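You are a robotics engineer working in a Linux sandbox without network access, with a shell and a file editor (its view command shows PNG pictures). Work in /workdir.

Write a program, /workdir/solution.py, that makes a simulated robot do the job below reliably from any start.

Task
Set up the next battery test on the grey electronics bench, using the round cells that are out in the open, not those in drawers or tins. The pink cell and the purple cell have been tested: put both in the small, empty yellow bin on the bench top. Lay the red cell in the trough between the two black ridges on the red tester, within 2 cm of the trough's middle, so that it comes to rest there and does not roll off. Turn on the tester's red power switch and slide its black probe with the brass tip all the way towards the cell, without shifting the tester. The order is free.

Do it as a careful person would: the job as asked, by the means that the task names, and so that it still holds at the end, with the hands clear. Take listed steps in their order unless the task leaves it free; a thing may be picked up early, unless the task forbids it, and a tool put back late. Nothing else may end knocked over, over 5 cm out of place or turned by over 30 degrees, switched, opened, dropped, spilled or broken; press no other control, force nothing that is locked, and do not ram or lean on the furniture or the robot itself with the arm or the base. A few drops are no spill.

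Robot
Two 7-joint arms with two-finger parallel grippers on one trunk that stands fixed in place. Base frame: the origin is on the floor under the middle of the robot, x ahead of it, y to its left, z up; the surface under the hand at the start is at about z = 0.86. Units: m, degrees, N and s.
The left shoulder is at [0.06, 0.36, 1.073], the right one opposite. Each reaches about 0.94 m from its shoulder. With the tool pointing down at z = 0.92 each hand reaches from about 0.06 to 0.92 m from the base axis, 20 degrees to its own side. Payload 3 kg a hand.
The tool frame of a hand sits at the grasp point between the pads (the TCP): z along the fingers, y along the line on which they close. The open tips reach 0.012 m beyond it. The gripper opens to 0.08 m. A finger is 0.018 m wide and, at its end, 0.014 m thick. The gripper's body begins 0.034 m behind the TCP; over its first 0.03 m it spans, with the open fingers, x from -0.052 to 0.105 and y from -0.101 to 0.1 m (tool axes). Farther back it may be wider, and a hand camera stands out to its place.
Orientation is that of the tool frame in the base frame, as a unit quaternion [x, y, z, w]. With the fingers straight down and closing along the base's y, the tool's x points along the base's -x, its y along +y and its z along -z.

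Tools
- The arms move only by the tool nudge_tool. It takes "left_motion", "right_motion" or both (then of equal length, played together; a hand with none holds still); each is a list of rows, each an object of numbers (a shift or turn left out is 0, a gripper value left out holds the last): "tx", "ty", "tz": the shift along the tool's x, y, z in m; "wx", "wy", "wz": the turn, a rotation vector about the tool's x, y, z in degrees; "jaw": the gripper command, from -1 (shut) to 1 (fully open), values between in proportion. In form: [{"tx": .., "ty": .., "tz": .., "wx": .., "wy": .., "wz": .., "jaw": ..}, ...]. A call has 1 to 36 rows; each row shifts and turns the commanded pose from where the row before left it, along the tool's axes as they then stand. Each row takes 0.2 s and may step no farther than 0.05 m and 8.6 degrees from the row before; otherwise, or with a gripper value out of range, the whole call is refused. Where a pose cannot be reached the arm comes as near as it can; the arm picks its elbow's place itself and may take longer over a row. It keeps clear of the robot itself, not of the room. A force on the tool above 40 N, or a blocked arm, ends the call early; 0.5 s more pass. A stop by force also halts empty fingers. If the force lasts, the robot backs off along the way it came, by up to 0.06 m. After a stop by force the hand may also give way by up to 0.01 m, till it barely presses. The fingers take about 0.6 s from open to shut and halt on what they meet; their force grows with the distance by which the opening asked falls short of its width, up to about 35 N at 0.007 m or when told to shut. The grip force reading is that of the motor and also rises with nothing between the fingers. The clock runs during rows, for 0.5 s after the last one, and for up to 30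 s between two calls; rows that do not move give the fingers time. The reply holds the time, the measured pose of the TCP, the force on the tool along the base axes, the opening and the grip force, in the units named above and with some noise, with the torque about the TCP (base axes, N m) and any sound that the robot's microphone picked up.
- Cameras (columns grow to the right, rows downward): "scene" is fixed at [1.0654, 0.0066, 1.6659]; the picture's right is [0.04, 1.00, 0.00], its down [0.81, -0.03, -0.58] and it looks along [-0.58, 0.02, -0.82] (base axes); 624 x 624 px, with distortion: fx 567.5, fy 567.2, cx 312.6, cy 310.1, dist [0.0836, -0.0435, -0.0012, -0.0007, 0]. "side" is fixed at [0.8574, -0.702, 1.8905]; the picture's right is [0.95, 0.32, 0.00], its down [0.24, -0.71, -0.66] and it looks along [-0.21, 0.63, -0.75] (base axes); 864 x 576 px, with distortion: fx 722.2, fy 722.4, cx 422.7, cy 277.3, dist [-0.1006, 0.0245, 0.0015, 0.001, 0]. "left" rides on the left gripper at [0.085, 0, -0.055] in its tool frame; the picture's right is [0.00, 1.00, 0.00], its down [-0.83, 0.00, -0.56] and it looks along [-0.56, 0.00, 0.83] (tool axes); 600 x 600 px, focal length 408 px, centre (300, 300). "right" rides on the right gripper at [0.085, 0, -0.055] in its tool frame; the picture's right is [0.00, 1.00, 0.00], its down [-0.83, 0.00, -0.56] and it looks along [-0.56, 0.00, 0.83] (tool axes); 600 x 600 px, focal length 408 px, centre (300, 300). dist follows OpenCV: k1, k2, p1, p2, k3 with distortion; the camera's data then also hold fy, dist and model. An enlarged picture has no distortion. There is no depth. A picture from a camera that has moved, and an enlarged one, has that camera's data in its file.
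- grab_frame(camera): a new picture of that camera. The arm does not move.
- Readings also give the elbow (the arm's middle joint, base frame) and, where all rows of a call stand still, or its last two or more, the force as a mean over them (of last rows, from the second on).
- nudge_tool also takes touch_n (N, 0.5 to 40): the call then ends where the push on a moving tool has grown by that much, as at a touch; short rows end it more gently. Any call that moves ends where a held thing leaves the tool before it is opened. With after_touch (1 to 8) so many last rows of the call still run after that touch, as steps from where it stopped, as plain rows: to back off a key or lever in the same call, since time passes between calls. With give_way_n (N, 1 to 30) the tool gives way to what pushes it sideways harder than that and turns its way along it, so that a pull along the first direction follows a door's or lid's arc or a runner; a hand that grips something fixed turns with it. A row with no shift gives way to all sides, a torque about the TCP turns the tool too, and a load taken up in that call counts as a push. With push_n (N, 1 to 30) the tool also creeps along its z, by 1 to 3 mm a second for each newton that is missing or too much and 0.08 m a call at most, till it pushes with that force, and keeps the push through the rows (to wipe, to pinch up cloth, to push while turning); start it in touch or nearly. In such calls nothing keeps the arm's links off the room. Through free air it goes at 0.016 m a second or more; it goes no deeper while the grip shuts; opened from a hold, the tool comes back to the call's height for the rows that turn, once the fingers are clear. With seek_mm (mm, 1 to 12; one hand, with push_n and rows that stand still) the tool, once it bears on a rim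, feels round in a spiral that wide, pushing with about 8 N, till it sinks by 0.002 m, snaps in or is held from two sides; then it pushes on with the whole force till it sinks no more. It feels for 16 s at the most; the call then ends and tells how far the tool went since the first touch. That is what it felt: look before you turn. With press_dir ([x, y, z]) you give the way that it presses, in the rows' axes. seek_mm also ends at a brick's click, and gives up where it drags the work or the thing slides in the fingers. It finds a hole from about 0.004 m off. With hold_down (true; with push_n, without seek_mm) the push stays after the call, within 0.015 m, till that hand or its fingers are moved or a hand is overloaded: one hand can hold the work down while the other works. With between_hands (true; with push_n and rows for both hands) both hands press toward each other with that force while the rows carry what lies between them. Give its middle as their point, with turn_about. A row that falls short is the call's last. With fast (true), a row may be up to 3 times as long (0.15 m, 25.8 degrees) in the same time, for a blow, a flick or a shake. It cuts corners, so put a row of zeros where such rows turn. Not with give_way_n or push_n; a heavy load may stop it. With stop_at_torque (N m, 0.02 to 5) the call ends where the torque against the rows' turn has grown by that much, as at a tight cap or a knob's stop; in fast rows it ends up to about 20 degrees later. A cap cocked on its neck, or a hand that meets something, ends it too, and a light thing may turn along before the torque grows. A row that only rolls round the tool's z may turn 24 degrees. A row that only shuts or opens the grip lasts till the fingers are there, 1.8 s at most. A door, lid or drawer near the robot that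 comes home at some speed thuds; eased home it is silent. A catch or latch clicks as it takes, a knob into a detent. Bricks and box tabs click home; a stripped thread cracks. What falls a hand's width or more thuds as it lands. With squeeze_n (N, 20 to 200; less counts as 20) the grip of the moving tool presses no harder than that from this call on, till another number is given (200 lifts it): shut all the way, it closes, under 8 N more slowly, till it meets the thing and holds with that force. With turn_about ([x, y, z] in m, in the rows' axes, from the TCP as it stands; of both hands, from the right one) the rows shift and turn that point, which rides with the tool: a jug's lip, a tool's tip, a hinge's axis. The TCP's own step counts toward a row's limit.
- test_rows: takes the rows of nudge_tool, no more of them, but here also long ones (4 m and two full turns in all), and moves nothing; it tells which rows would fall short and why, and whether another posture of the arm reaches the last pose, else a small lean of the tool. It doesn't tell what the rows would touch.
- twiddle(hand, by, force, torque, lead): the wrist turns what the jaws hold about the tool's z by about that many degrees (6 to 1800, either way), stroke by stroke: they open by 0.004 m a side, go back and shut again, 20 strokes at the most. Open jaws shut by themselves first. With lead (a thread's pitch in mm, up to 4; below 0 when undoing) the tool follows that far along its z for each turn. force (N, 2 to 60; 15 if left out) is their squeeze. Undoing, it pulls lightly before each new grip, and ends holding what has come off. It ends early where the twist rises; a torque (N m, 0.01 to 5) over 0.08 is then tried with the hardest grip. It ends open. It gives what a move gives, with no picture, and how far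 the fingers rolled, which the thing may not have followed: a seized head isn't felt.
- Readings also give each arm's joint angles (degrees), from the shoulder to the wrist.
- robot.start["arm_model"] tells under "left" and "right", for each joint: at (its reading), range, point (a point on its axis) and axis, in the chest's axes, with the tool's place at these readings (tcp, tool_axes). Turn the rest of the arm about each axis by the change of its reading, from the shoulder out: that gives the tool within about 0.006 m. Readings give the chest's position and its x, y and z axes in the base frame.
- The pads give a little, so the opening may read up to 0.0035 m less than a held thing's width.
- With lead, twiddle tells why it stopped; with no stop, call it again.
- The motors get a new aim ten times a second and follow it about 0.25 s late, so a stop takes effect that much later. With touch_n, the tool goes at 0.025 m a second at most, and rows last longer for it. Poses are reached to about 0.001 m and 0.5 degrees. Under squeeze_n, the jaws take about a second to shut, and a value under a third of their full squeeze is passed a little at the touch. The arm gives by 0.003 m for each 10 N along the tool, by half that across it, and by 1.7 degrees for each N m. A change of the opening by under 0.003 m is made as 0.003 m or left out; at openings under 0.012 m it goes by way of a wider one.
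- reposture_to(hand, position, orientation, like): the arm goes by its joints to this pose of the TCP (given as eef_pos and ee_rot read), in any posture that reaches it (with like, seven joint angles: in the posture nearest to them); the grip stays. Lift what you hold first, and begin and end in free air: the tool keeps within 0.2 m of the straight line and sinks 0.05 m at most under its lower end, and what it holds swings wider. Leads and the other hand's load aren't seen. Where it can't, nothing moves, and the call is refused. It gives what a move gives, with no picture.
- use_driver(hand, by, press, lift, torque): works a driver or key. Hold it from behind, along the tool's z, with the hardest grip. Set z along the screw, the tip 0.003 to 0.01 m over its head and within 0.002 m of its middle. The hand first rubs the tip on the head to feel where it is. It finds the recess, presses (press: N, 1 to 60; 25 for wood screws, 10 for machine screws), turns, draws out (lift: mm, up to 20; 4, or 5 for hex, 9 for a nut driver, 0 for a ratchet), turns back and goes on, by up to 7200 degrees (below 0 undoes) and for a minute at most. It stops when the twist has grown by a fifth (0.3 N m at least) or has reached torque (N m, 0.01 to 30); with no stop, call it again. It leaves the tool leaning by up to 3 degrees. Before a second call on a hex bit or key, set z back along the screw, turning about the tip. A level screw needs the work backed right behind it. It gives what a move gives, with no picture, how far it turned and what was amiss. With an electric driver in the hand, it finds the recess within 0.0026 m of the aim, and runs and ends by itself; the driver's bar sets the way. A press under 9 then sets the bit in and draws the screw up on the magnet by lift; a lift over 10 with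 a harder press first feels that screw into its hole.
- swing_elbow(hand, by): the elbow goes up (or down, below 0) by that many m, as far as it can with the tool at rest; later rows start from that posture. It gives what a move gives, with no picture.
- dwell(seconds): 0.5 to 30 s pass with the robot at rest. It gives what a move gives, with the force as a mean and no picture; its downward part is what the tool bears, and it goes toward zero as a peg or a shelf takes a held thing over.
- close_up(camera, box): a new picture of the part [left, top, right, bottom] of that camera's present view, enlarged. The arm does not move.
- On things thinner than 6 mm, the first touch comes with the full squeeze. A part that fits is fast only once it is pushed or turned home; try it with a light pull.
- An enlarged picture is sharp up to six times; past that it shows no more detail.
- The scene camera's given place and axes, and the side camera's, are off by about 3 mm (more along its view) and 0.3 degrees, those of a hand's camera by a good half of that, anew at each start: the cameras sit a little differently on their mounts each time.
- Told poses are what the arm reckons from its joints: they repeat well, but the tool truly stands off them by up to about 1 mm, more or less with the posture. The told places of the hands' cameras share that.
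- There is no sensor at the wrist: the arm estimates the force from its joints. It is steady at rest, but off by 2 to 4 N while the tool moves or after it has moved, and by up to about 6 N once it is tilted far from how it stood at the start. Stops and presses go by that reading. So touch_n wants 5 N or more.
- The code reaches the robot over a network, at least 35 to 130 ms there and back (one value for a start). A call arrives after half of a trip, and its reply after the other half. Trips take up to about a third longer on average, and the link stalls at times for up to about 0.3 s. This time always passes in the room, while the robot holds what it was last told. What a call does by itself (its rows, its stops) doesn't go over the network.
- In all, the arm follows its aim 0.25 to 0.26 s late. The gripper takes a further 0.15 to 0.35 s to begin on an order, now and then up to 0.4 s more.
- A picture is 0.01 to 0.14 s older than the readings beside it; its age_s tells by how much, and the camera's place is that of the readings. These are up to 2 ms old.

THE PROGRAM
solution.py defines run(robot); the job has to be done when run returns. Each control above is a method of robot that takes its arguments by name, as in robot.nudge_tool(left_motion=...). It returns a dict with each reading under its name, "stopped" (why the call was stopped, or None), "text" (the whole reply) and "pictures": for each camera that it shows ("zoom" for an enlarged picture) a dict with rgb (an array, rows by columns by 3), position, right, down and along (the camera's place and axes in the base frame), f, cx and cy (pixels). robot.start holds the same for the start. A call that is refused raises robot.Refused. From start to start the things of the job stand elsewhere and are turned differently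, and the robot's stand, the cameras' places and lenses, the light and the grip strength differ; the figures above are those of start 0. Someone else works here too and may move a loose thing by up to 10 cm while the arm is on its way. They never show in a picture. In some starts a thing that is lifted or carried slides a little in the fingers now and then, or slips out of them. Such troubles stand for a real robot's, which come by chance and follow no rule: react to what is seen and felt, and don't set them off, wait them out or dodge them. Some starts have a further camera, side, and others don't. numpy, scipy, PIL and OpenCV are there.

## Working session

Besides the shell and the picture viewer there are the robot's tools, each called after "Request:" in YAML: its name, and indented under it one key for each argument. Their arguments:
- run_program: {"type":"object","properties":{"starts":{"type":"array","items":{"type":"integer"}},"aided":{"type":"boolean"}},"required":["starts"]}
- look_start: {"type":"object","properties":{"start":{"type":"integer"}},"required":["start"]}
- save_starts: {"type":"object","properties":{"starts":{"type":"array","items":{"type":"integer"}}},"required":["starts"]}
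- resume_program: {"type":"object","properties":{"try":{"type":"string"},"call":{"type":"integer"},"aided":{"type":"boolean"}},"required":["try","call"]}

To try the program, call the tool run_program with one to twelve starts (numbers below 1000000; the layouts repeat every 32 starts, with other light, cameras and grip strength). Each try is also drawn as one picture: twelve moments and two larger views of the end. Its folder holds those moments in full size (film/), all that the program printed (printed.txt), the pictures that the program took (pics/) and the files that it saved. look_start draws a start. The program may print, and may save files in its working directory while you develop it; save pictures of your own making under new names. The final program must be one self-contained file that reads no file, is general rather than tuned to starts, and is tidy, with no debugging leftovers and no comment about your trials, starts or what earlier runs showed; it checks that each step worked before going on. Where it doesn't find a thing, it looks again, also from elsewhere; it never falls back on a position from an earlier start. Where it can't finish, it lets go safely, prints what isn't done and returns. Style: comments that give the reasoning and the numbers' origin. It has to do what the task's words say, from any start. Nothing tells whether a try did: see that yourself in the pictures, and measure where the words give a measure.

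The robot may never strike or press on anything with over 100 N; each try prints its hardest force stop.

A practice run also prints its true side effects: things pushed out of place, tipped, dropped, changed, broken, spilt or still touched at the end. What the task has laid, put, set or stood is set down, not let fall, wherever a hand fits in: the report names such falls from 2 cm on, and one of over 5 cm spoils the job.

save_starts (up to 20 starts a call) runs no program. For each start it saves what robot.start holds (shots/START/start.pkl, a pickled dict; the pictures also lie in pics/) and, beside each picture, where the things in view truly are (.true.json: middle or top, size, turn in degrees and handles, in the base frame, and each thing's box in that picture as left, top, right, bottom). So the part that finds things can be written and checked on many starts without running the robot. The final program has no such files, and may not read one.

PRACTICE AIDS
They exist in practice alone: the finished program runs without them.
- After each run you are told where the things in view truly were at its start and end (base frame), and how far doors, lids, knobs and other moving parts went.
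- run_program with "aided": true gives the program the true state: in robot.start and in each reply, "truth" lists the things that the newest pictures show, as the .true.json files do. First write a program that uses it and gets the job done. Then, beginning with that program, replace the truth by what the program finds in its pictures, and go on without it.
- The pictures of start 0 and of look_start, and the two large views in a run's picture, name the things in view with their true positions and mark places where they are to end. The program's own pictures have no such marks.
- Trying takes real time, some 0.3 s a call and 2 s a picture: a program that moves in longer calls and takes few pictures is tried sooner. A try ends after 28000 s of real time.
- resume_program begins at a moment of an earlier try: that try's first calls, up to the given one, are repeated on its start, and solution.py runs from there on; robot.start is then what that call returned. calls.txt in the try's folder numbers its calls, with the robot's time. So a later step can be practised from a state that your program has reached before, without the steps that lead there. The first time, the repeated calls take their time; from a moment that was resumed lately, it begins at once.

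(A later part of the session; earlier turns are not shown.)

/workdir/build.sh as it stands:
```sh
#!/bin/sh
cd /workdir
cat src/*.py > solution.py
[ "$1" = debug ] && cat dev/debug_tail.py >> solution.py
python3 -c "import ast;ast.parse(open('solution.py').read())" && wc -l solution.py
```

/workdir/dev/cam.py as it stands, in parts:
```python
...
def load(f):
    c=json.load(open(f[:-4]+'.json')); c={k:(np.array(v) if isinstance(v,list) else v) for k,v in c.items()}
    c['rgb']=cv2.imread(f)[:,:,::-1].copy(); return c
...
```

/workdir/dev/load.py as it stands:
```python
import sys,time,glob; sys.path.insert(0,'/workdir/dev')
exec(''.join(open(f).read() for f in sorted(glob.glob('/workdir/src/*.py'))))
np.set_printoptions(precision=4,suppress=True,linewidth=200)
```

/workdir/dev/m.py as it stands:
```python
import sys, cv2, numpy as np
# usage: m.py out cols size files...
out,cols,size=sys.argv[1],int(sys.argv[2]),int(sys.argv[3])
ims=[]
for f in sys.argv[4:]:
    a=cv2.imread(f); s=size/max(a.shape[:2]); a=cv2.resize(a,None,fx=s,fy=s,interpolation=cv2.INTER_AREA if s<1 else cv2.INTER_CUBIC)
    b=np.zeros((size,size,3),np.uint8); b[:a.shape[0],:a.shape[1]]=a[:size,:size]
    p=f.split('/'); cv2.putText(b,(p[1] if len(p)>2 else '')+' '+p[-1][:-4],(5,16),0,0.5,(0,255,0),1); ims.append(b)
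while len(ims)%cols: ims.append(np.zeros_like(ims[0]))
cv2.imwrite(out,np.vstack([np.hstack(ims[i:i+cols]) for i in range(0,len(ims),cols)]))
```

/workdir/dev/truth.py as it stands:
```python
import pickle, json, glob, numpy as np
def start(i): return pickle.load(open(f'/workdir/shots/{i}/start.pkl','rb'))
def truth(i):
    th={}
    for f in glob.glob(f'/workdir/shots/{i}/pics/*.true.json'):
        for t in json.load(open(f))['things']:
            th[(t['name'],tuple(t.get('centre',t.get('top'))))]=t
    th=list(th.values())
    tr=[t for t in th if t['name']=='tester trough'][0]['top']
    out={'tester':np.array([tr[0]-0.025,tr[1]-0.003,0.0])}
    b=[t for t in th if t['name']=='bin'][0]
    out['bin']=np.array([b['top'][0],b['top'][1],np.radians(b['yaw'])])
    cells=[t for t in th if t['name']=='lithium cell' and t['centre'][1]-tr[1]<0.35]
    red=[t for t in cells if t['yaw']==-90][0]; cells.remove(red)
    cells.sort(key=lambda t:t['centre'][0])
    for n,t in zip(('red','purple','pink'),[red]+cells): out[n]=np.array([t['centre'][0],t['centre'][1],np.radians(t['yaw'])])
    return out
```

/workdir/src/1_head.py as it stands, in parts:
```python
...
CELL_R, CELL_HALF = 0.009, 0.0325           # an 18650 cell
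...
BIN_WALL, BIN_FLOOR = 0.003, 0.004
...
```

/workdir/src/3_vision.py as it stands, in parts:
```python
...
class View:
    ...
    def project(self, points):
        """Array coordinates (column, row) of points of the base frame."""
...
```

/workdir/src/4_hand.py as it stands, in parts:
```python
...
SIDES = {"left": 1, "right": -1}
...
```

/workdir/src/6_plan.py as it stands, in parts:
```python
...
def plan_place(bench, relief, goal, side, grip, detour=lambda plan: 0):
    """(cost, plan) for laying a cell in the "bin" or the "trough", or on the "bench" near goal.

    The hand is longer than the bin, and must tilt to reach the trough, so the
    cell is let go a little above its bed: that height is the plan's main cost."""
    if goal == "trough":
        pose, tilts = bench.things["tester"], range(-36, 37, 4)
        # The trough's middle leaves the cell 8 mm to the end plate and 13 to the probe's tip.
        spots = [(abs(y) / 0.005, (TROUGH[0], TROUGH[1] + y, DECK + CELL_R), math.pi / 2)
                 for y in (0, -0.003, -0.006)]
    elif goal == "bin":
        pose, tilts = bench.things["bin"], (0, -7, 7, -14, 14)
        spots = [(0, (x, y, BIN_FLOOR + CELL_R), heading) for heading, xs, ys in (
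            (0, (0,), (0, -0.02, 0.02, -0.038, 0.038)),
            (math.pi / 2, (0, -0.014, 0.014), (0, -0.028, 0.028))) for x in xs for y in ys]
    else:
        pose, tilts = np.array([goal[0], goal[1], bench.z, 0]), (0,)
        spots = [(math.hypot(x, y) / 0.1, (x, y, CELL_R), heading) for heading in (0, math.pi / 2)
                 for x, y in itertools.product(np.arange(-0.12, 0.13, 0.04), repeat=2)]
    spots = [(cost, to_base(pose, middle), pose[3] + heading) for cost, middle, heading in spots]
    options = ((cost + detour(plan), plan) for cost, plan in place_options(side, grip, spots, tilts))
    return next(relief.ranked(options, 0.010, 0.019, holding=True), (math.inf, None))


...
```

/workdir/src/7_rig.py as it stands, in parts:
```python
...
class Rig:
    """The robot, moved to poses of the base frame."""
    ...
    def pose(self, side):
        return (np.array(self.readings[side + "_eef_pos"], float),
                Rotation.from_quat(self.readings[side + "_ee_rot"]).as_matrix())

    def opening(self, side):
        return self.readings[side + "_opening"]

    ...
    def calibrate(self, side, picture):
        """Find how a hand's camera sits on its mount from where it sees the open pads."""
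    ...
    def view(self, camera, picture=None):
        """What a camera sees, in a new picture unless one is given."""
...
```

```bash
cd /workdir && python3 - <<'E'
s=open('src/6_plan.py').read()
s=s.replace('''        spots = [(0, (x, y, BIN_FLOOR + CELL_R), heading) for heading, xs, ys in (
            (0, (0,), (0, -0.02, 0.02, -0.038, 0.038)),
            (math.pi / 2, (0, -0.014, 0.014), (0, -0.028, 0.028))) for x in xs for y in ys]
''','''        # Best across the bin near one end, which leaves the other end to the next cell.
        spots = [(1 - abs(y) / 0.028, (x, y, BIN_FLOOR + CELL_R), heading) for heading, xs, ys in (
            (0, (0,), (0, -0.014, 0.014, -0.028, 0.028)),
            (math.pi / 2, (0, -0.008, 0.008), (0, -0.02, 0.02))) for x in xs for y in ys]
''')
open('src/6_plan.py','w').write(s)
E
./build.sh debug; wc -l src/*; python3 dev/t_plan.py 10 11 12 13 14 15 16 17 18 19
```

```text
1161 solution.py
   53 src/1_head.py
   44 src/2_geom.py
  201 src/3_vision.py
   90 src/4_hand.py
  122 src/5_bench.py
  178 src/6_plan.py
  118 src/7_rig.py
  246 src/8_job.py
 1052 total
10 pink   l z0.014 tilt  0 op36 g[-0.  5.] ln0  r0.591 j-133 -> l z0.028 tilt  0 op27  r0.598 j-47 fall 10 pitch 0 cost 0.9 0.3s
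10 purple l z0.014 tilt  0 op36 g[0. 5.] ln0  r0.462 j-76 -> l z0.028 tilt  0 op27  r0.558 j-44 fall 10 pitch 0 cost 0.9 0.3s
10 red    r z0.014 tilt  0 op36 g[0. 5.] ln0  r0.565 j-51 -> r z0.056 tilt 20 op27  r0.693 j-64 fall 12 pitch 0 cost 3.6 0.5s
10   ctl  l z0.048 tilt 30 op0  r0.666 j-79 | r z0.059 tilt 20 op0  r0.628 j-74 | r z0.059 tilt 23 op0  r0.669 j-80
11 pink   l z0.014 tilt  0 op36 g[0. 5.] ln0  r0.514 j-57 -> l z0.028 tilt  0 op27  r0.576 j-53 fall 10 pitch 0 cost 0.9 0.3s
11 purple l z0.014 tilt  0 op36 g[0. 5.] ln0  r0.454 j23 -> l z0.028 tilt  0 op27  r0.622 j-56 fall 10 pitch 0 cost 0.9 0.3s
11 red    r z0.015 tilt 15 op36 g[0. 6.] ln-15  r0.515 j-56 -> r z0.055 tilt 22 op27  r0.688 j-72 fall 10 pitch -0 cost 2.6 0.5s
11   ctl  l z0.048 tilt 30 op0  r0.666 j-79 | r z0.059 tilt 20 op0  r0.628 j-74 | r z0.059 tilt 23 op0  r0.669 j-80
12 pink   l z0.014 tilt  0 op36 g[0. 5.] ln0  r0.574 j-51 -> l z0.028 tilt  0 op27  r0.627 j-48 fall 10 pitch 0 cost 0.9 0.2s
12 purple r z0.014 tilt  0 op36 g[16.  5.] ln0  r0.608 j31 -> r z0.028 tilt  0 op27  r0.578 j-67 fall 10 pitch 0 cost 0.9 0.5s
12 red    r z0.014 tilt  0 op36 g[0. 5.] ln0  r0.547 j-51 -> r z0.056 tilt 20 op27  r0.693 j-64 fall 12 pitch 0 cost 3.6 0.5s
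12   ctl  l z0.048 tilt 30 op0  r0.666 j-79 | r z0.059 tilt 20 op0  r0.628 j-74 | r z0.059 tilt 23 op0  r0.669 j-80
13 pink   l z0.014 tilt  0 op36 g[0. 5.] ln0  r0.544 j-2 -> l z0.028 tilt  0 op27  r0.633 j-23 fall 10 pitch 0 cost 0.9 0.2s
13 purple l z0.014 tilt  0 op36 g[0. 5.] ln0  r0.448 j-30 -> l z0.028 tilt  0 op27  r0.613 j-19 fall 10 pitch 0 cost 0.9 0.2s
13 red    r z0.014 tilt  0 op36 g[0. 5.] ln0  r0.559 j-51 -> r z0.056 tilt 20 op27  r0.693 j-64 fall 12 pitch 0 cost 3.6 0.5s
13   ctl  l z0.048 tilt 30 op0  r0.666 j-79 | r z0.059 tilt 20 op0  r0.628 j-74 | r z0.059 tilt 23 op0  r0.669 j-80
14 pink   l z0.014 tilt  0 op36 g[0. 5.] ln0  r0.544 j-122 -> l z0.028 tilt  0 op27  r0.619 j-74 fall 10 pitch 0 cost 0.9 0.2s
14 purple l z0.014 tilt  0 op36 g[0. 5.] ln0  r0.443 j23 -> l z0.028 tilt  0 op27  r0.565 j-72 fall 10 pitch 0 cost 0.9 0.2s
14 red    r z0.014 tilt  0 op36 g[0. 5.] ln0  r0.559 j-51 -> r z0.056 tilt 20 op27  r0.693 j-64 fall 12 pitch 0 cost 3.6 0.5s
14   ctl  l z0.048 tilt 30 op0  r0.666 j-79 | r z0.059 tilt 20 op0  r0.628 j-74 | r z0.059 tilt 23 op0  r0.669 j-80
15 pink   l z0.014 tilt  0 op36 g[0. 5.] ln0  r0.554 j-110 -> l z0.028 tilt  0 op27  r0.541 j-18 fall 10 pitch 0 cost 0.9 0.2s
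15 purple l z0.014 tilt  0 op36 g[0. 5.] ln0  r0.437 j18 -> l z0.028 tilt  0 op27  r0.561 j-23 fall 10 pitch 0 cost 0.9 0.2s
15 red    l z0.014 tilt  8 op36 g[0. 5.] ln-8  r0.462 j-66 -> l z0.054 tilt 18 op27  r0.697 j-68 fall 10 pitch 0 cost 3.2 0.5s
15   ctl  l z0.047 tilt 29 op0  r0.664 j-81 | r z0.059 tilt 20 op0  r0.644 j-70 | r z0.059 tilt 25 op0  r0.671 j-78
16 pink   l z0.014 tilt 10 op36 g[16.  8.] ln10  r0.616 j-104 -> l z0.029 tilt  3 op27  r0.613 j-29 fall 8 pitch -7 cost 1.2 0.6s
16 purple l z0.014 tilt  0 op36 g[0. 5.] ln0  r0.454 j23 -> l z0.028 tilt  0 op27  r0.619 j-34 fall 10 pitch 0 cost 0.9 0.2s
16 red    r z0.014 tilt  0 op36 g[0. 5.] ln0  r0.559 j-51 -> r z0.056 tilt 20 op27  r0.693 j-64 fall 12 pitch 0 cost 3.6 0.5s
16   ctl  l z0.048 tilt 30 op0  r0.666 j-79 | r z0.059 tilt 20 op0  r0.628 j-74 | r z0.059 tilt 23 op0  r0.669 j-80
17 pink   l z0.014 tilt  8 op36 g[-16.   7.] ln-8  r0.585 j-40 -> l z0.028 tilt  1 op27  r0.601 j-68 fall 8 pitch 7 cost 1.1 0.6s
17 purple l z0.014 tilt  0 op36 g[-8.  5.] ln0  r0.468 j-119 -> l z0.028 tilt  0 op27  r0.658 j-69 fall 9 pitch 0 cost 0.9 0.2s
17 red    r z0.014 tilt  0 op36 g[0. 5.] ln0  r0.572 j-51 -> r z0.053 tilt 14 op27  r0.708 j-67 fall 9 pitch -7 cost 4.2 0.6s
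17   ctl  l z0.048 tilt 30 op0  r0.666 j-79 | r z0.059 tilt 20 op0  r0.628 j-74 | r z0.059 tilt 23 op0  r0.669 j-80
18 pink   l z0.014 tilt  0 op36 g[0. 5.] ln0  r0.665 j-40 -> l z0.028 tilt  0 op27  r0.604 j-77 fall 10 pitch 0 cost 0.9 0.2s
18 purple l z0.014 tilt  0 op36 g[-0.  5.] ln0  r0.487 j-24 -> l z0.028 tilt  0 op27  r0.659 j-78 fall 10 pitch 0 cost 0.9 0.2s
18 red    r z0.014 tilt  0 op36 g[-8.  5.] ln0  r0.593 j-54 -> r z0.059 tilt 29 op27  r0.709 j-65 fall 17 pitch -7 cost 7.3 0.3s
18   ctl  l z0.050 tilt 36 op0  r0.683 j-85 | r z0.058 tilt 20 op0  r0.662 j-76 | r z0.059 tilt 31 op0  r0.685 j-84
19 pink   l z0.014 tilt  0 op36 g[0. 5.] ln0  r0.620 j-38 -> l z0.028 tilt  0 op27  r0.558 j42 fall 10 pitch 0 cost 0.9 0.2s
19 purple l z0.014 tilt  0 op36 g[0. 5.] ln0  r0.469 j32 -> l z0.028 tilt  0 op27  r0.597 j45 fall 10 pitch 0 cost 0.9 0.2s
19 red    r z0.014 tilt  0 op36 g[0. 5.] ln0  r0.566 j-52 -> r z0.056 tilt 20 op27  r0.693 j-64 fall 12 pitch 0 cost 3.6 0.5s
19   ctl  l z0.048 tilt 30 op0  r0.666 j-79 | r z0.059 tilt 20 op0  r0.628 j-74 | r z0.059 tilt 23 op0  r0.669 j-80
```

Request:
run_program:
  starts: [0]
  aided: true

```text
start 0: the program crashed; ended at 64 s after 35 calls; force stops 0; side effects: none; picture: runs/006_start0/film.png
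truly, at the start (base frame, m): lithium cell middle [0.695, 0.048, 0.869], turned 116.0 degrees; bin top [0.577, -0.082, 0.864], turned 0.0 degrees; lithium cell middle [0.544, 0.144, 0.869], turned 101.0 degrees; lithium cell middle [0.56, 0.05, 0.869], turned -90.0 degrees; tester trough top [0.835, -0.027, 0.89], turned -90.0 degrees; cell tester power switch middle [0.773, -0.085, 0.903], turned to -0.0 degrees (shut 0.0, open 50.0); cell tester probe middle [0.835, -0.092, 0.908], slid to 0.0 (shut 0.0, open 0.02); breadboard middle [0.532, -0.235, 0.864], turned -83.0 degrees; memory chip middle [0.514, -0.334, 0.864], turned -102.0 degrees; screwdriver middle [0.632, -0.289, 0.871], turned -103.0 degrees; panel jack middle [0.61, 0.3, 0.87], turned -90.0 degrees; memory chip middle [0.513, -0.417, 0.864], turned -80.0 degrees; servo middle [0.602, -0.424, 0.874], turned -86.0 degrees; parts bin middle [0.577, -0.082, 0.89], turned 0.0 degrees; lithium cell middle [0.52, 0.4, 0.869], turned 180.0 degrees; bench power supply power switch middle [0.787, 0.395, 0.917], turned to -0.0 degrees (shut 0.0, open 50.0)
truly, at the end (base frame, m): lithium cell middle [0.579, -0.053, 0.873], turned 179.0 degrees; bin top [0.577, -0.082, 0.864], turned 0.0 degrees; lithium cell middle [0.544, 0.144, 0.869], turned 101.0 degrees; lithium cell middle [0.56, 0.05, 0.869], turned -90.0 degrees; tester trough top [0.835, -0.027, 0.89], turned -90.0 degrees; cell tester power switch middle [0.773, -0.085, 0.903], turned to -0.0 degrees (shut 0.0, open 50.0); cell tester probe middle [0.835, -0.092, 0.908], slid to 0.0 (shut 0.0, open 0.02); lithium cell middle [0.52, 0.4, 0.869], turned 180.0 degrees; lithium cell middle [0.52, 0.48, 0.869], turned 180.0 degrees; cell tester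 middle [0.81, -0.03, 0.886], turned -90.0 degrees; panel jack middle [0.61, 0.3, 0.87], turned -90.0 degrees; battery pack middle [0.905, -0.23, 0.913], turned -90.0 degrees; left parts cabinet drawer middle [1.114, -0.082, 1.24], slid to -0.0 (shut 0.0, open 0.12); pack charger start button middle [0.82, -0.278, 0.904], slid to -0.0 (shut 0.0, open 0.003); test cube middle [1.062, -0.077, 1.365], turned -91.0 degrees; fan jack middle [0.61, 0.6, 0.87], turned -90.0 degrees
truly, parts that move: cell tester power switch turns from 0 (shut) to 50 (open) degrees: -0 at the start, -0 to -0 on the way, -0 at the end; cell tester probe slides from 0 (shut) to 20 (open) mm: 0 at the start, 0 to 0 on the way, 0 at the end; bench power supply power switch turns from 0 (shut) to 50 (open) degrees: -0 at the start, -0 to -0 on the way, -0 at the end; pack charger start button slides from 0 (shut) to 3 (open) mm: -0 at the start, -0 to -0 on the way, -0 at the end; left parts cabinet drawer slides from 0 (shut) to 120 (open) mm: -0 at the start, -0 to -0 on the way, -0 at the end
 0.8999] e [-1.   0.2 -0.9] 0.2d F[-0.1, 0.4, -0.9] op 0.0274 j7 43.5 
  #19 t34 l 3r  at [ 0.5635 -0.0527  0.9536] e [-0.7  0.2 -0.6] 0.2d F[1.2, 1.8, -0.3] op 0.0274 j7 42.7 
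  #20 t38 l 19r  at [ 0.6199 -0.0332  1.1668] e [-0.5  0.3 -0.6] 0.1d F[0.7, 0.4, 0.6] op 0.08 j7 -81.5 
  #21 picture left look_down/survey/run real 66s
     bin [ 0.5798 -0.0814  0.86  ] 180 q0.91 s1.00 err [2.8 0.6] -0.1d
     tester [ 0.8143 -0.0297  0.86  ] 0 q0.86 s1.00 err [4.3 0.3] 0.0d
     purple [0.5474 0.143  0.869 ] 101 q0.92 s1.00 err [ 3.4 -1.   0. ] -0.0d
     red [0.5633 0.0516 0.869 ] 90 q0.91 s1.00 err [3.3 1.6 0. ] 0.3d
  #22 t40 l 6r  at [ 0.5235 -0.1377  1.1668] e [-0.3  0.3 -1.1] 0.1d F[-0.2, 1.0, -0.2] op 0.08 j7 -72.2 
  #23 picture left look_down/survey/run real 69s
  #24 picture scene glance/lookouts/survey real 71s
  #25 picture side glance/lookouts/survey real 73s
  #26 t44 l 12r  at [0.6199 0.2168 1.1668] e [-1.2  1.  -0.4] 0.2d F[-1.1, -1.0, -0.6] op 0.08 j7 -96.5 
  #27 picture left look_down/survey/run real 78s
  #28 t48 l 14r  at [ 0.5993 -0.2063  1.1668] e [-0.7  0.4 -0.3] 0.4d F[0.1, -0.7, 0.4] op 0.08 j7 -128.1 
  #29 picture left look_down/survey/run real 84s
  #30 t52 l 12r  at [0.7793 0.1025 1.1668] e [-1.   1.3 -0.5] 0.2d F[1.0, -0.9, 0.2] op 0.08 j7 -125.9 
  #31 picture left look_down/survey/run real 89s
  #32 t57 l 23r  at [0.45 0.42 1.12] e [-2.4 -0.1 -1.3] 0.5d F[0.2, 0.5, -1.6] op 0.08 j7 -9.0 
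  #33 t58 l 2r  at [0.45 0.42 1.12] e [ 0.3 -0.6  0. ] 0.5d F[0.0, 0.9, -1.0] op 0.08 j7 -9.2 
  #34 t63 r 23r  at [ 0.7793 -0.0563  1.1668] e [ 0.1  0.6 -0.3] 0.2d F[-1.1, 0.9, 1.5] op 0.08 j7 -124.8 
  #35 picture right look_down/survey/run real 103s








































 calls 35 real 104
Traceback (most recent call last):
  File "solution.py", line 1158, in run
    _run(_Spy(robot))
    ~~~~^^^^^^^^^^^^^
  File "solution.py", line 1039, in run
    job.move_cell(todo[0])
    ~~~~~~~~~~~~~^^^^^^^^^
  File "solution.py", line 976, in move_cell
    self.pick(name)
    ~~~~~~~~~^^^^^^
  File "solution.py", line 910, in pick
    plan = plan_pick(self.bench, relief, name, GOALS[name], self.detour)
  File "solution.py", line 646, in plan_pick
    cell = bench.things[name]
           ~~~~~~~~~~~~^^^^^^
KeyError: 'pink'
```

```bash
cd /workdir && head -42 runs/006_start0/printed.txt | cut -c1-230; ls runs/006_start0 runs/006_start0/pics | tr '\n' ' '; python3 dev/m.py dev/a.png 4 480 $(ls runs/006_start0/pics/0[0-9]*_left.png | head -8)
```

```text
     bin [ 0.5767 -0.0891  0.86  ] 180 q0.91 s1.00 err [-0.3 -7.1] -0.0d
     tester [ 0.8095 -0.0357  0.86  ] 0 q0.83 s1.00 
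     pink [0.696  0.0412 0.869 ] 117 q0.90 s1.00 err [ 1.  -6.8  0. ] 0.7d
     purple [0.543  0.1353 0.869 ] 102 q0.90 s1.00 err [-1.  -8.7  0. ] 0.7d
     red [0.5594 0.0436 0.869 ] 91 q0.92 s1.00 err [-0.6 -6.4  0. ] 0.8d
  #1 t3 r 6r  at [ 0.45 -0.42  1.12] e [-0.3  0.1  0.4] 0.1d F[0.6, 0.0, -0.2] op 0.08 j7 -5.9 
  #2 t8 l 19r  at [ 0.6199 -0.0332  1.1668] e [-0.1 -0.3 -0.9] 0.2d F[-1.0, 0.7, 0.0] op 0.08 j7 -81.0 
  #3 picture left look_down/survey/run real 11s
     bin [ 0.5795 -0.0816  0.86  ] 180 q0.91 s1.00 err [2.5 0.4] -0.1d
     tester [ 0.8146 -0.0297  0.86  ] 0 q0.86 s1.00 err [4.6 0.3] 0.1d
     pink [0.6996 0.048  0.869 ] 116 q0.94 s1.00 err [ 4.6 -0.   0. ] 0.3d
     purple [0.5473 0.1431 0.869 ] 101 q0.91 s1.00 err [ 3.3 -0.9  0. ] 0.1d
     red [0.5631 0.0518 0.869 ] 90 q0.91 s1.00 err [3.1 1.8 0. ] 0.2d
  #4 t12 l 12r  at [0.6922 0.0629 0.9577] e [-0.7  0.4 -0.1] 0.2d F[-0.3, 0.2, -0.2] op 0.0357 j7 -36.3 
  #5 picture left pick/move_cell/run real 19s
     tester [ 0.8149 -0.0312  0.86  ] 0 q0.73 s0.64 err [ 4.9 -1.2] 0.0d
     pink [0.6981 0.0487 0.869 ] 116 q0.77 s1.00 err [3.1 0.7 0. ] 0.3d
  #6 t14 l 2r  at [0.6907 0.0637 0.9577] e [-0.2  0.3  0.4] 0.2d F[0.8, -0.2, -0.1] op 0.0357 j7 -36.4 
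  LOWER left [0.6907 0.0637 0.8742] z [ 0.06 -0.12 -0.99] x [-0.44  0.89 -0.14] op 0.036 grip [-15.8071   0.       7.4911] lean -8 w 0.018 posture [  0.587 -40.314]
  #7 t18 l 18r {'touch_n': 8} at [0.6907 0.0637 0.8742] e [-1.   0.2 -0.4] 0.2d F[1.5, 1.7, 1.9] op 0.0357 j7 -35.6 
  #8 t20 l 1r  at [0.6907 0.0637 0.8742] e [-0.9  0.3 -0.4] 0.2d F[1.7, 1.9, 1.0] op 0.0173 j7 -35.6 
  #9 t21 l 4r  at [0.6907 0.0637 0.9577] e [-0.8  0.4 -1. ] 0.2d F[0.6, -0.2, -0.2] op 0.0173 j7 -36.3 
  #10 t22 l 2r  at [0.6907 0.0637 0.9577] e [-0.9  0.4 -1. ] 0.2d F[0.6, -0.1, -0.2] op 0.0173 j7 -36.3 
  #11 picture left look_past_cell/move_cell real 36s
     in hand [-15.8   0.    7.5] lean -8.0 true [-16.4  -1.6   7. ]
  #12 t25 l 9r  at [ 0.5637 -0.0536  0.9536] e [-1.2 -0.4 -0.3] 0.2d F[1.8, -1.0, -0.4] op 0.0173 j7 42.9 
  #13 picture left look_past_cell/place real 43s
     in hand [-15.8   0.    7.5] lean -8.0 true [-15.4   0.1   6.5]
     bin [ 0.5796 -0.0807  0.86  ] 180 q0.88 s0.56 err [2.6 1.3] -0.2d
     red [0.5618 0.0517 0.869 ] 89 q1.00 s0.49 err [1.8 1.7 0. ] -0.6d
  #14 t26 l 2r  at [ 0.5637 -0.0527  0.9536] e [-0.2  0.3 -0.6] 0.2d F[1.4, -0.8, -1.0] op 0.0173 j7 42.7 
  LOWER left [ 0.5637 -0.0527  0.8879] z [ 0.02 -0.   -1.  ] x [-1.    0.   -0.02] op 0.027 grip [-15.8071   0.       7.4911] lean -8 w 0.018 posture [ 0.561 39.35 ]
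  #15 t30 l 15r {'touch_n': 8} at [ 0.5637 -0.0527  0.8879] e [-0.5  0.4 -0.8] 0.2d F[0.8, 1.4, -1.2] op 0.0173 j7 43.6 
  #16 picture left look_past_cell/place real 55s
     in hand [-15.8   0.    7.5] lean -8.0 true [-14.7  -0.6   6.3]
  #17 t31 l 1r  at [ 0.5637 -0.0527  0.8879] e [-0.6  0.3 -0.6] 0.2d F[0.8, 1.4, -0.8] op 0.0274 j7 43.6 
  #18 t32 l 2r  at [ 0.5635 -0.0527  0.8999] e [-1.   0.2 -0.9] 0.2d F[-0.1, 0.4, -0.9] op 0.0274 j7 43.5 
  #19 t34 l 3r  at [ 0.5635 -0.0527  0.9536] e [-0.7  0.2 -0.6] 0.2d F[1.2, 1.8, -0.3] op 0.0274 j7 42.7 
  #20 t38 l 19r  at [ 0.6199 -0.0332  1.1668] e [-0.5  0.3 -0.6] 0.1d F[0.7, 0.4, 0.6] op 0.08 j7 -81.5 
  #21 picture left look_down/survey/run real 66s
     bin [ 0.5798 -0.0814  0.86  ] 180 q0.91 s1.00 err [2.8 0.6] -0.1d
     tester [ 0.8143 -0.0297  0.86  ] 0 q0.86 s1.00 err [4.3 0.3] 0.0d
runs/006_start0: calls.txt film film.png log.pkl pics printed.txt solution.py  runs/006_start0/pics: 000_left.json 000_left.png 000_right.json 000_right.png 000_scene.json 000_scene.png 000_side.json 000_side.png 004_left.json 004_left.png 006_left.json 006_left.png 014_left.json 014_left.png 017_left.json 017_left.png 021_left.json 021_left.png 027_left.json 027_left.png 029_left.json 029_left.png 030_scene.json 030_scene.png 031_side.json 031_side.png 033_left.json 033_left.png 036_left.json 036_left.png 038_left.json 038_left.png 044_right.json 044_right.png 
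```

View /workdir/dev/a.png

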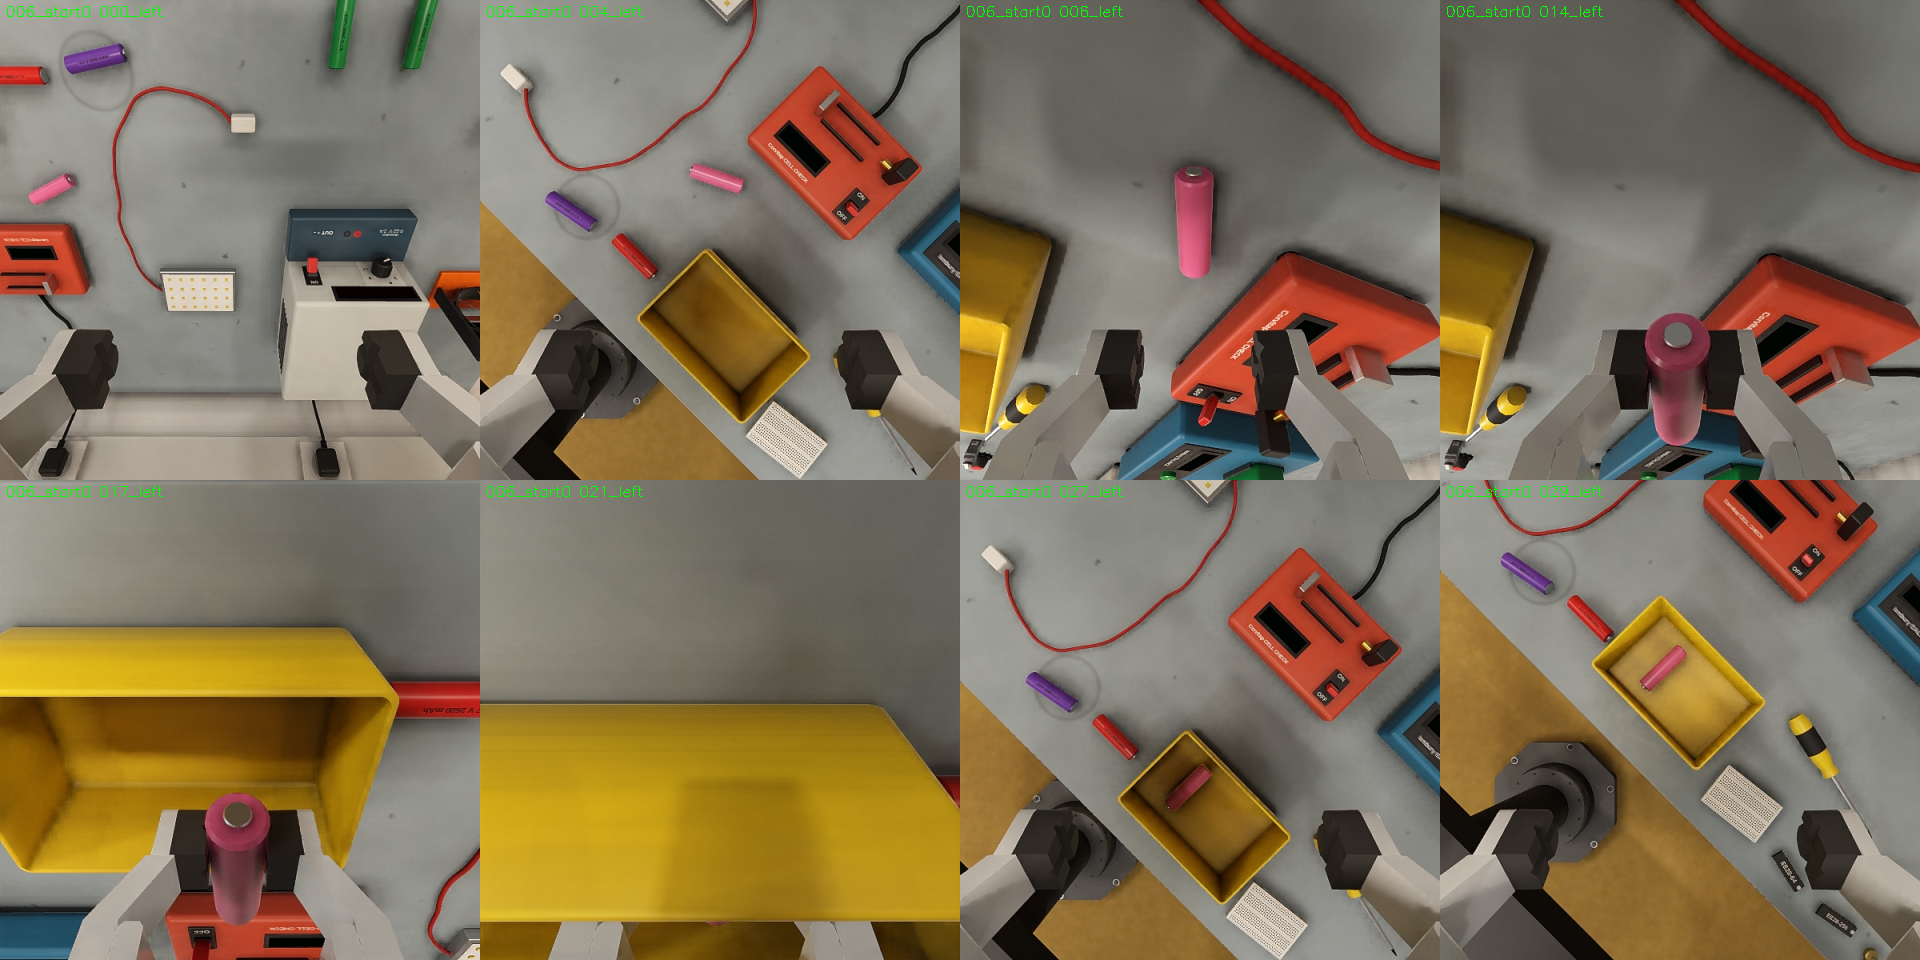

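```bash
cd /workdir && cat >> dev/load.py <<'E'
import pickle
def logs(run):
    L=pickle.load(open(f'/workdir/runs/{run}/log.pkl','rb'))
    for e in L: e['picture']['rgb']=cv2.imdecode(e['picture']['rgb'],1)
    return L
def rig_of(e):
    r=Rig.__new__(Rig); r.readings=e['readings']; r.mounts=e['mounts']; return r
def view_of(e): return rig_of(e).view(e['camera'],e['picture'])
E
python3 - <<'E'
exec(open('/workdir/dev/load.py').read())
from truth import *
s=start(0); c=s['pictures']['left']; R=Rotation.from_quat(s['left_ee_rot']).as_matrix()
print('start',(np.array(c['position'])-s['left_eef_pos'])@R*1000,(np.array([c[k] for k in('right','down','along')])@R).ravel())
for e in logs('006_start0'):
    if e['camera'] not in SIDES: continue
    r=rig_of(e); h=e['camera']; p,R=r.pose(h); c=e['picture']
    m=r.mounts[h].copy(); r.mounts=dict(r.mounts); r.calibrate(h,c)
    print(e['n'],h,(np.array(c['position'])-p)@R*1000,(np.array([c[k] for k in('right','down','along')])@R).ravel(),c.get('age_s'),m*1000,r.mounts[h]*1000,r.opening(h))
e=[e for e in logs('006_start0') if e['n']==23][0]; v=view_of(e)
for e in logs('006_start0'):
  if e['n'] in(3,21,23):
    v=view_of(e); t=[t for t in e['truth'] if t['name']=='lithium cell']
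    for q in t:
        u=v.project(np.array(q['centre'])).round().astype(int)
        if 0<u[0]<600 and 0<u[1]<600: print(e['n'],q['centre'],np.percentile(v.hue[u[1]-6:u[1]+7,u[0]-6:u[0]+7],[10,50,90]).round(),np.median(v.saturation[u[1]-6:u[1]+7,u[0]-6:u[0]+7]),np.median(v.value[u[1]-6:u[1]+7,u[0]-6:u[0]+7]))
E
```

```text
start [ 83.691   -0.8    -54.5675] [ 0.0007  1.     -0.0005 -0.8276  0.0002 -0.5614 -0.5614  0.0008  0.8276]
3 left [ 85.4046   1.4526 -54.5266] [-0.0001  1.0001 -0.     -0.8271 -0.     -0.562  -0.562  -0.0001  0.8272] 0.114 [ 3.5784  1.5123 -2.9717] [ 1.7691 -0.5065 -2.9013] 0.08
5 left [ 83.9046   0.598  -54.6351] [ 0.002   0.9999 -0.0001 -0.8265  0.0016 -0.5629 -0.5629  0.0012  0.8266] 0.115 [ 3.5784  1.5123 -2.9717] [ 3.1772  0.0266 -2.5838] 0.0357
11 left [ 83.7558   0.9564 -54.4128] [ 0.0012  1.     -0.0007 -0.8269  0.0005 -0.5624 -0.5624  0.0012  0.8269] 0.119 [ 3.5784  1.5123 -2.9717] [ 3.1575 -0.2906 -2.7816] 0.0173
13 left [ 83.0393   0.0069 -54.5351] [ 0.0015  1.     -0.001  -0.8272  0.0007 -0.5619 -0.5619  0.0017  0.8272] 0.114 [ 3.5784  1.5123 -2.9717] [ 4.0407  0.6245 -2.9944] 0.0173
16 left [ 83.735   -0.6973 -54.5477] [ 0.0012  1.     -0.0011 -0.8273  0.0005 -0.5617 -0.5617  0.0015  0.8273] 0.111 [ 3.5784  1.5123 -2.9717] [ 3.5784  1.5123 -2.9717] 0.0173
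21 left [ 85.1238   1.3499 -54.3605] [ 0.0007  1.      0.0006 -0.8279  0.0009 -0.5608 -0.5609 -0.0001  0.8279] 0.117 [ 3.5784  1.5123 -2.9717] [ 1.9646 -0.4354 -3.1676] 0.08
23 left [ 85.4491   1.6725 -54.4579] [-0.0007  1.      0.0021 -0.8274  0.0006 -0.5617 -0.5617 -0.0022  0.8273] 0.132 [ 3.5784  1.5123 -2.9717] [ 1.839  -0.5616 -3.048 ] 0.08
27 left [ 85.2609   1.3885 -54.3116] [ 0.0006  1.      0.0008 -0.8269  0.0009 -0.5624 -0.5623 -0.0004  0.8269] 0.106 [ 3.5784  1.5123 -2.9717] [ 2.0597 -0.5224 -3.1587] 0.08
29 left [ 86.1788  -0.323  -54.0305] [-0.0011  1.      0.0007 -0.8279 -0.0005 -0.5609 -0.5609 -0.0012  0.8279] 0.118 [ 3.5784  1.5123 -2.9717] [ 1.0973  1.3364 -3.612 ] 0.08
31 left [ 85.6091   0.9903 -53.9792] [-0.0005  1.      0.0011 -0.8272  0.0001 -0.5619 -0.5619 -0.0012  0.8272] 0.122 [ 3.5784  1.5123 -2.9717] [ 1.7128 -0.0253 -3.5169] 0.08
35 right [ 85.4241   0.2566 -55.8455] [-0.0005  1.      0.0009 -0.8276  0.0001 -0.5614 -0.5614 -0.001   0.8276] 0.124 [1.5621 1.5182 1.8711] [1.4342 1.375  1.6904] 0.08
3 [0.695, 0.048, 0.869] [-21. -20. -18.] 0.47786382 1.5440708
3 [0.544, 0.144, 0.869] [-87. -86. -84.] 0.54219264 1.028123
3 [0.56, 0.05, 0.869] [2. 2. 3.] 0.73424083 1.1968592
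21 [0.579, -0.053, 0.873] [-8. -3.  3.] 0.6693391 0.8030646
21 [0.544, 0.144, 0.869] [-87. -86. -84.] 0.5444051 1.0044428
21 [0.56, 0.05, 0.869] [2. 2. 3.] 0.73677945 1.1589273
23 [0.579, -0.053, 0.873] [-14. -13.  -9.] 0.5534821 1.4396923
23 [0.544, 0.144, 0.869] [-91. -87. -86.] 0.5301637 1.0752953
23 [0.56, 0.05, 0.869] [2. 2. 3.] 0.75498617 1.4088869
```

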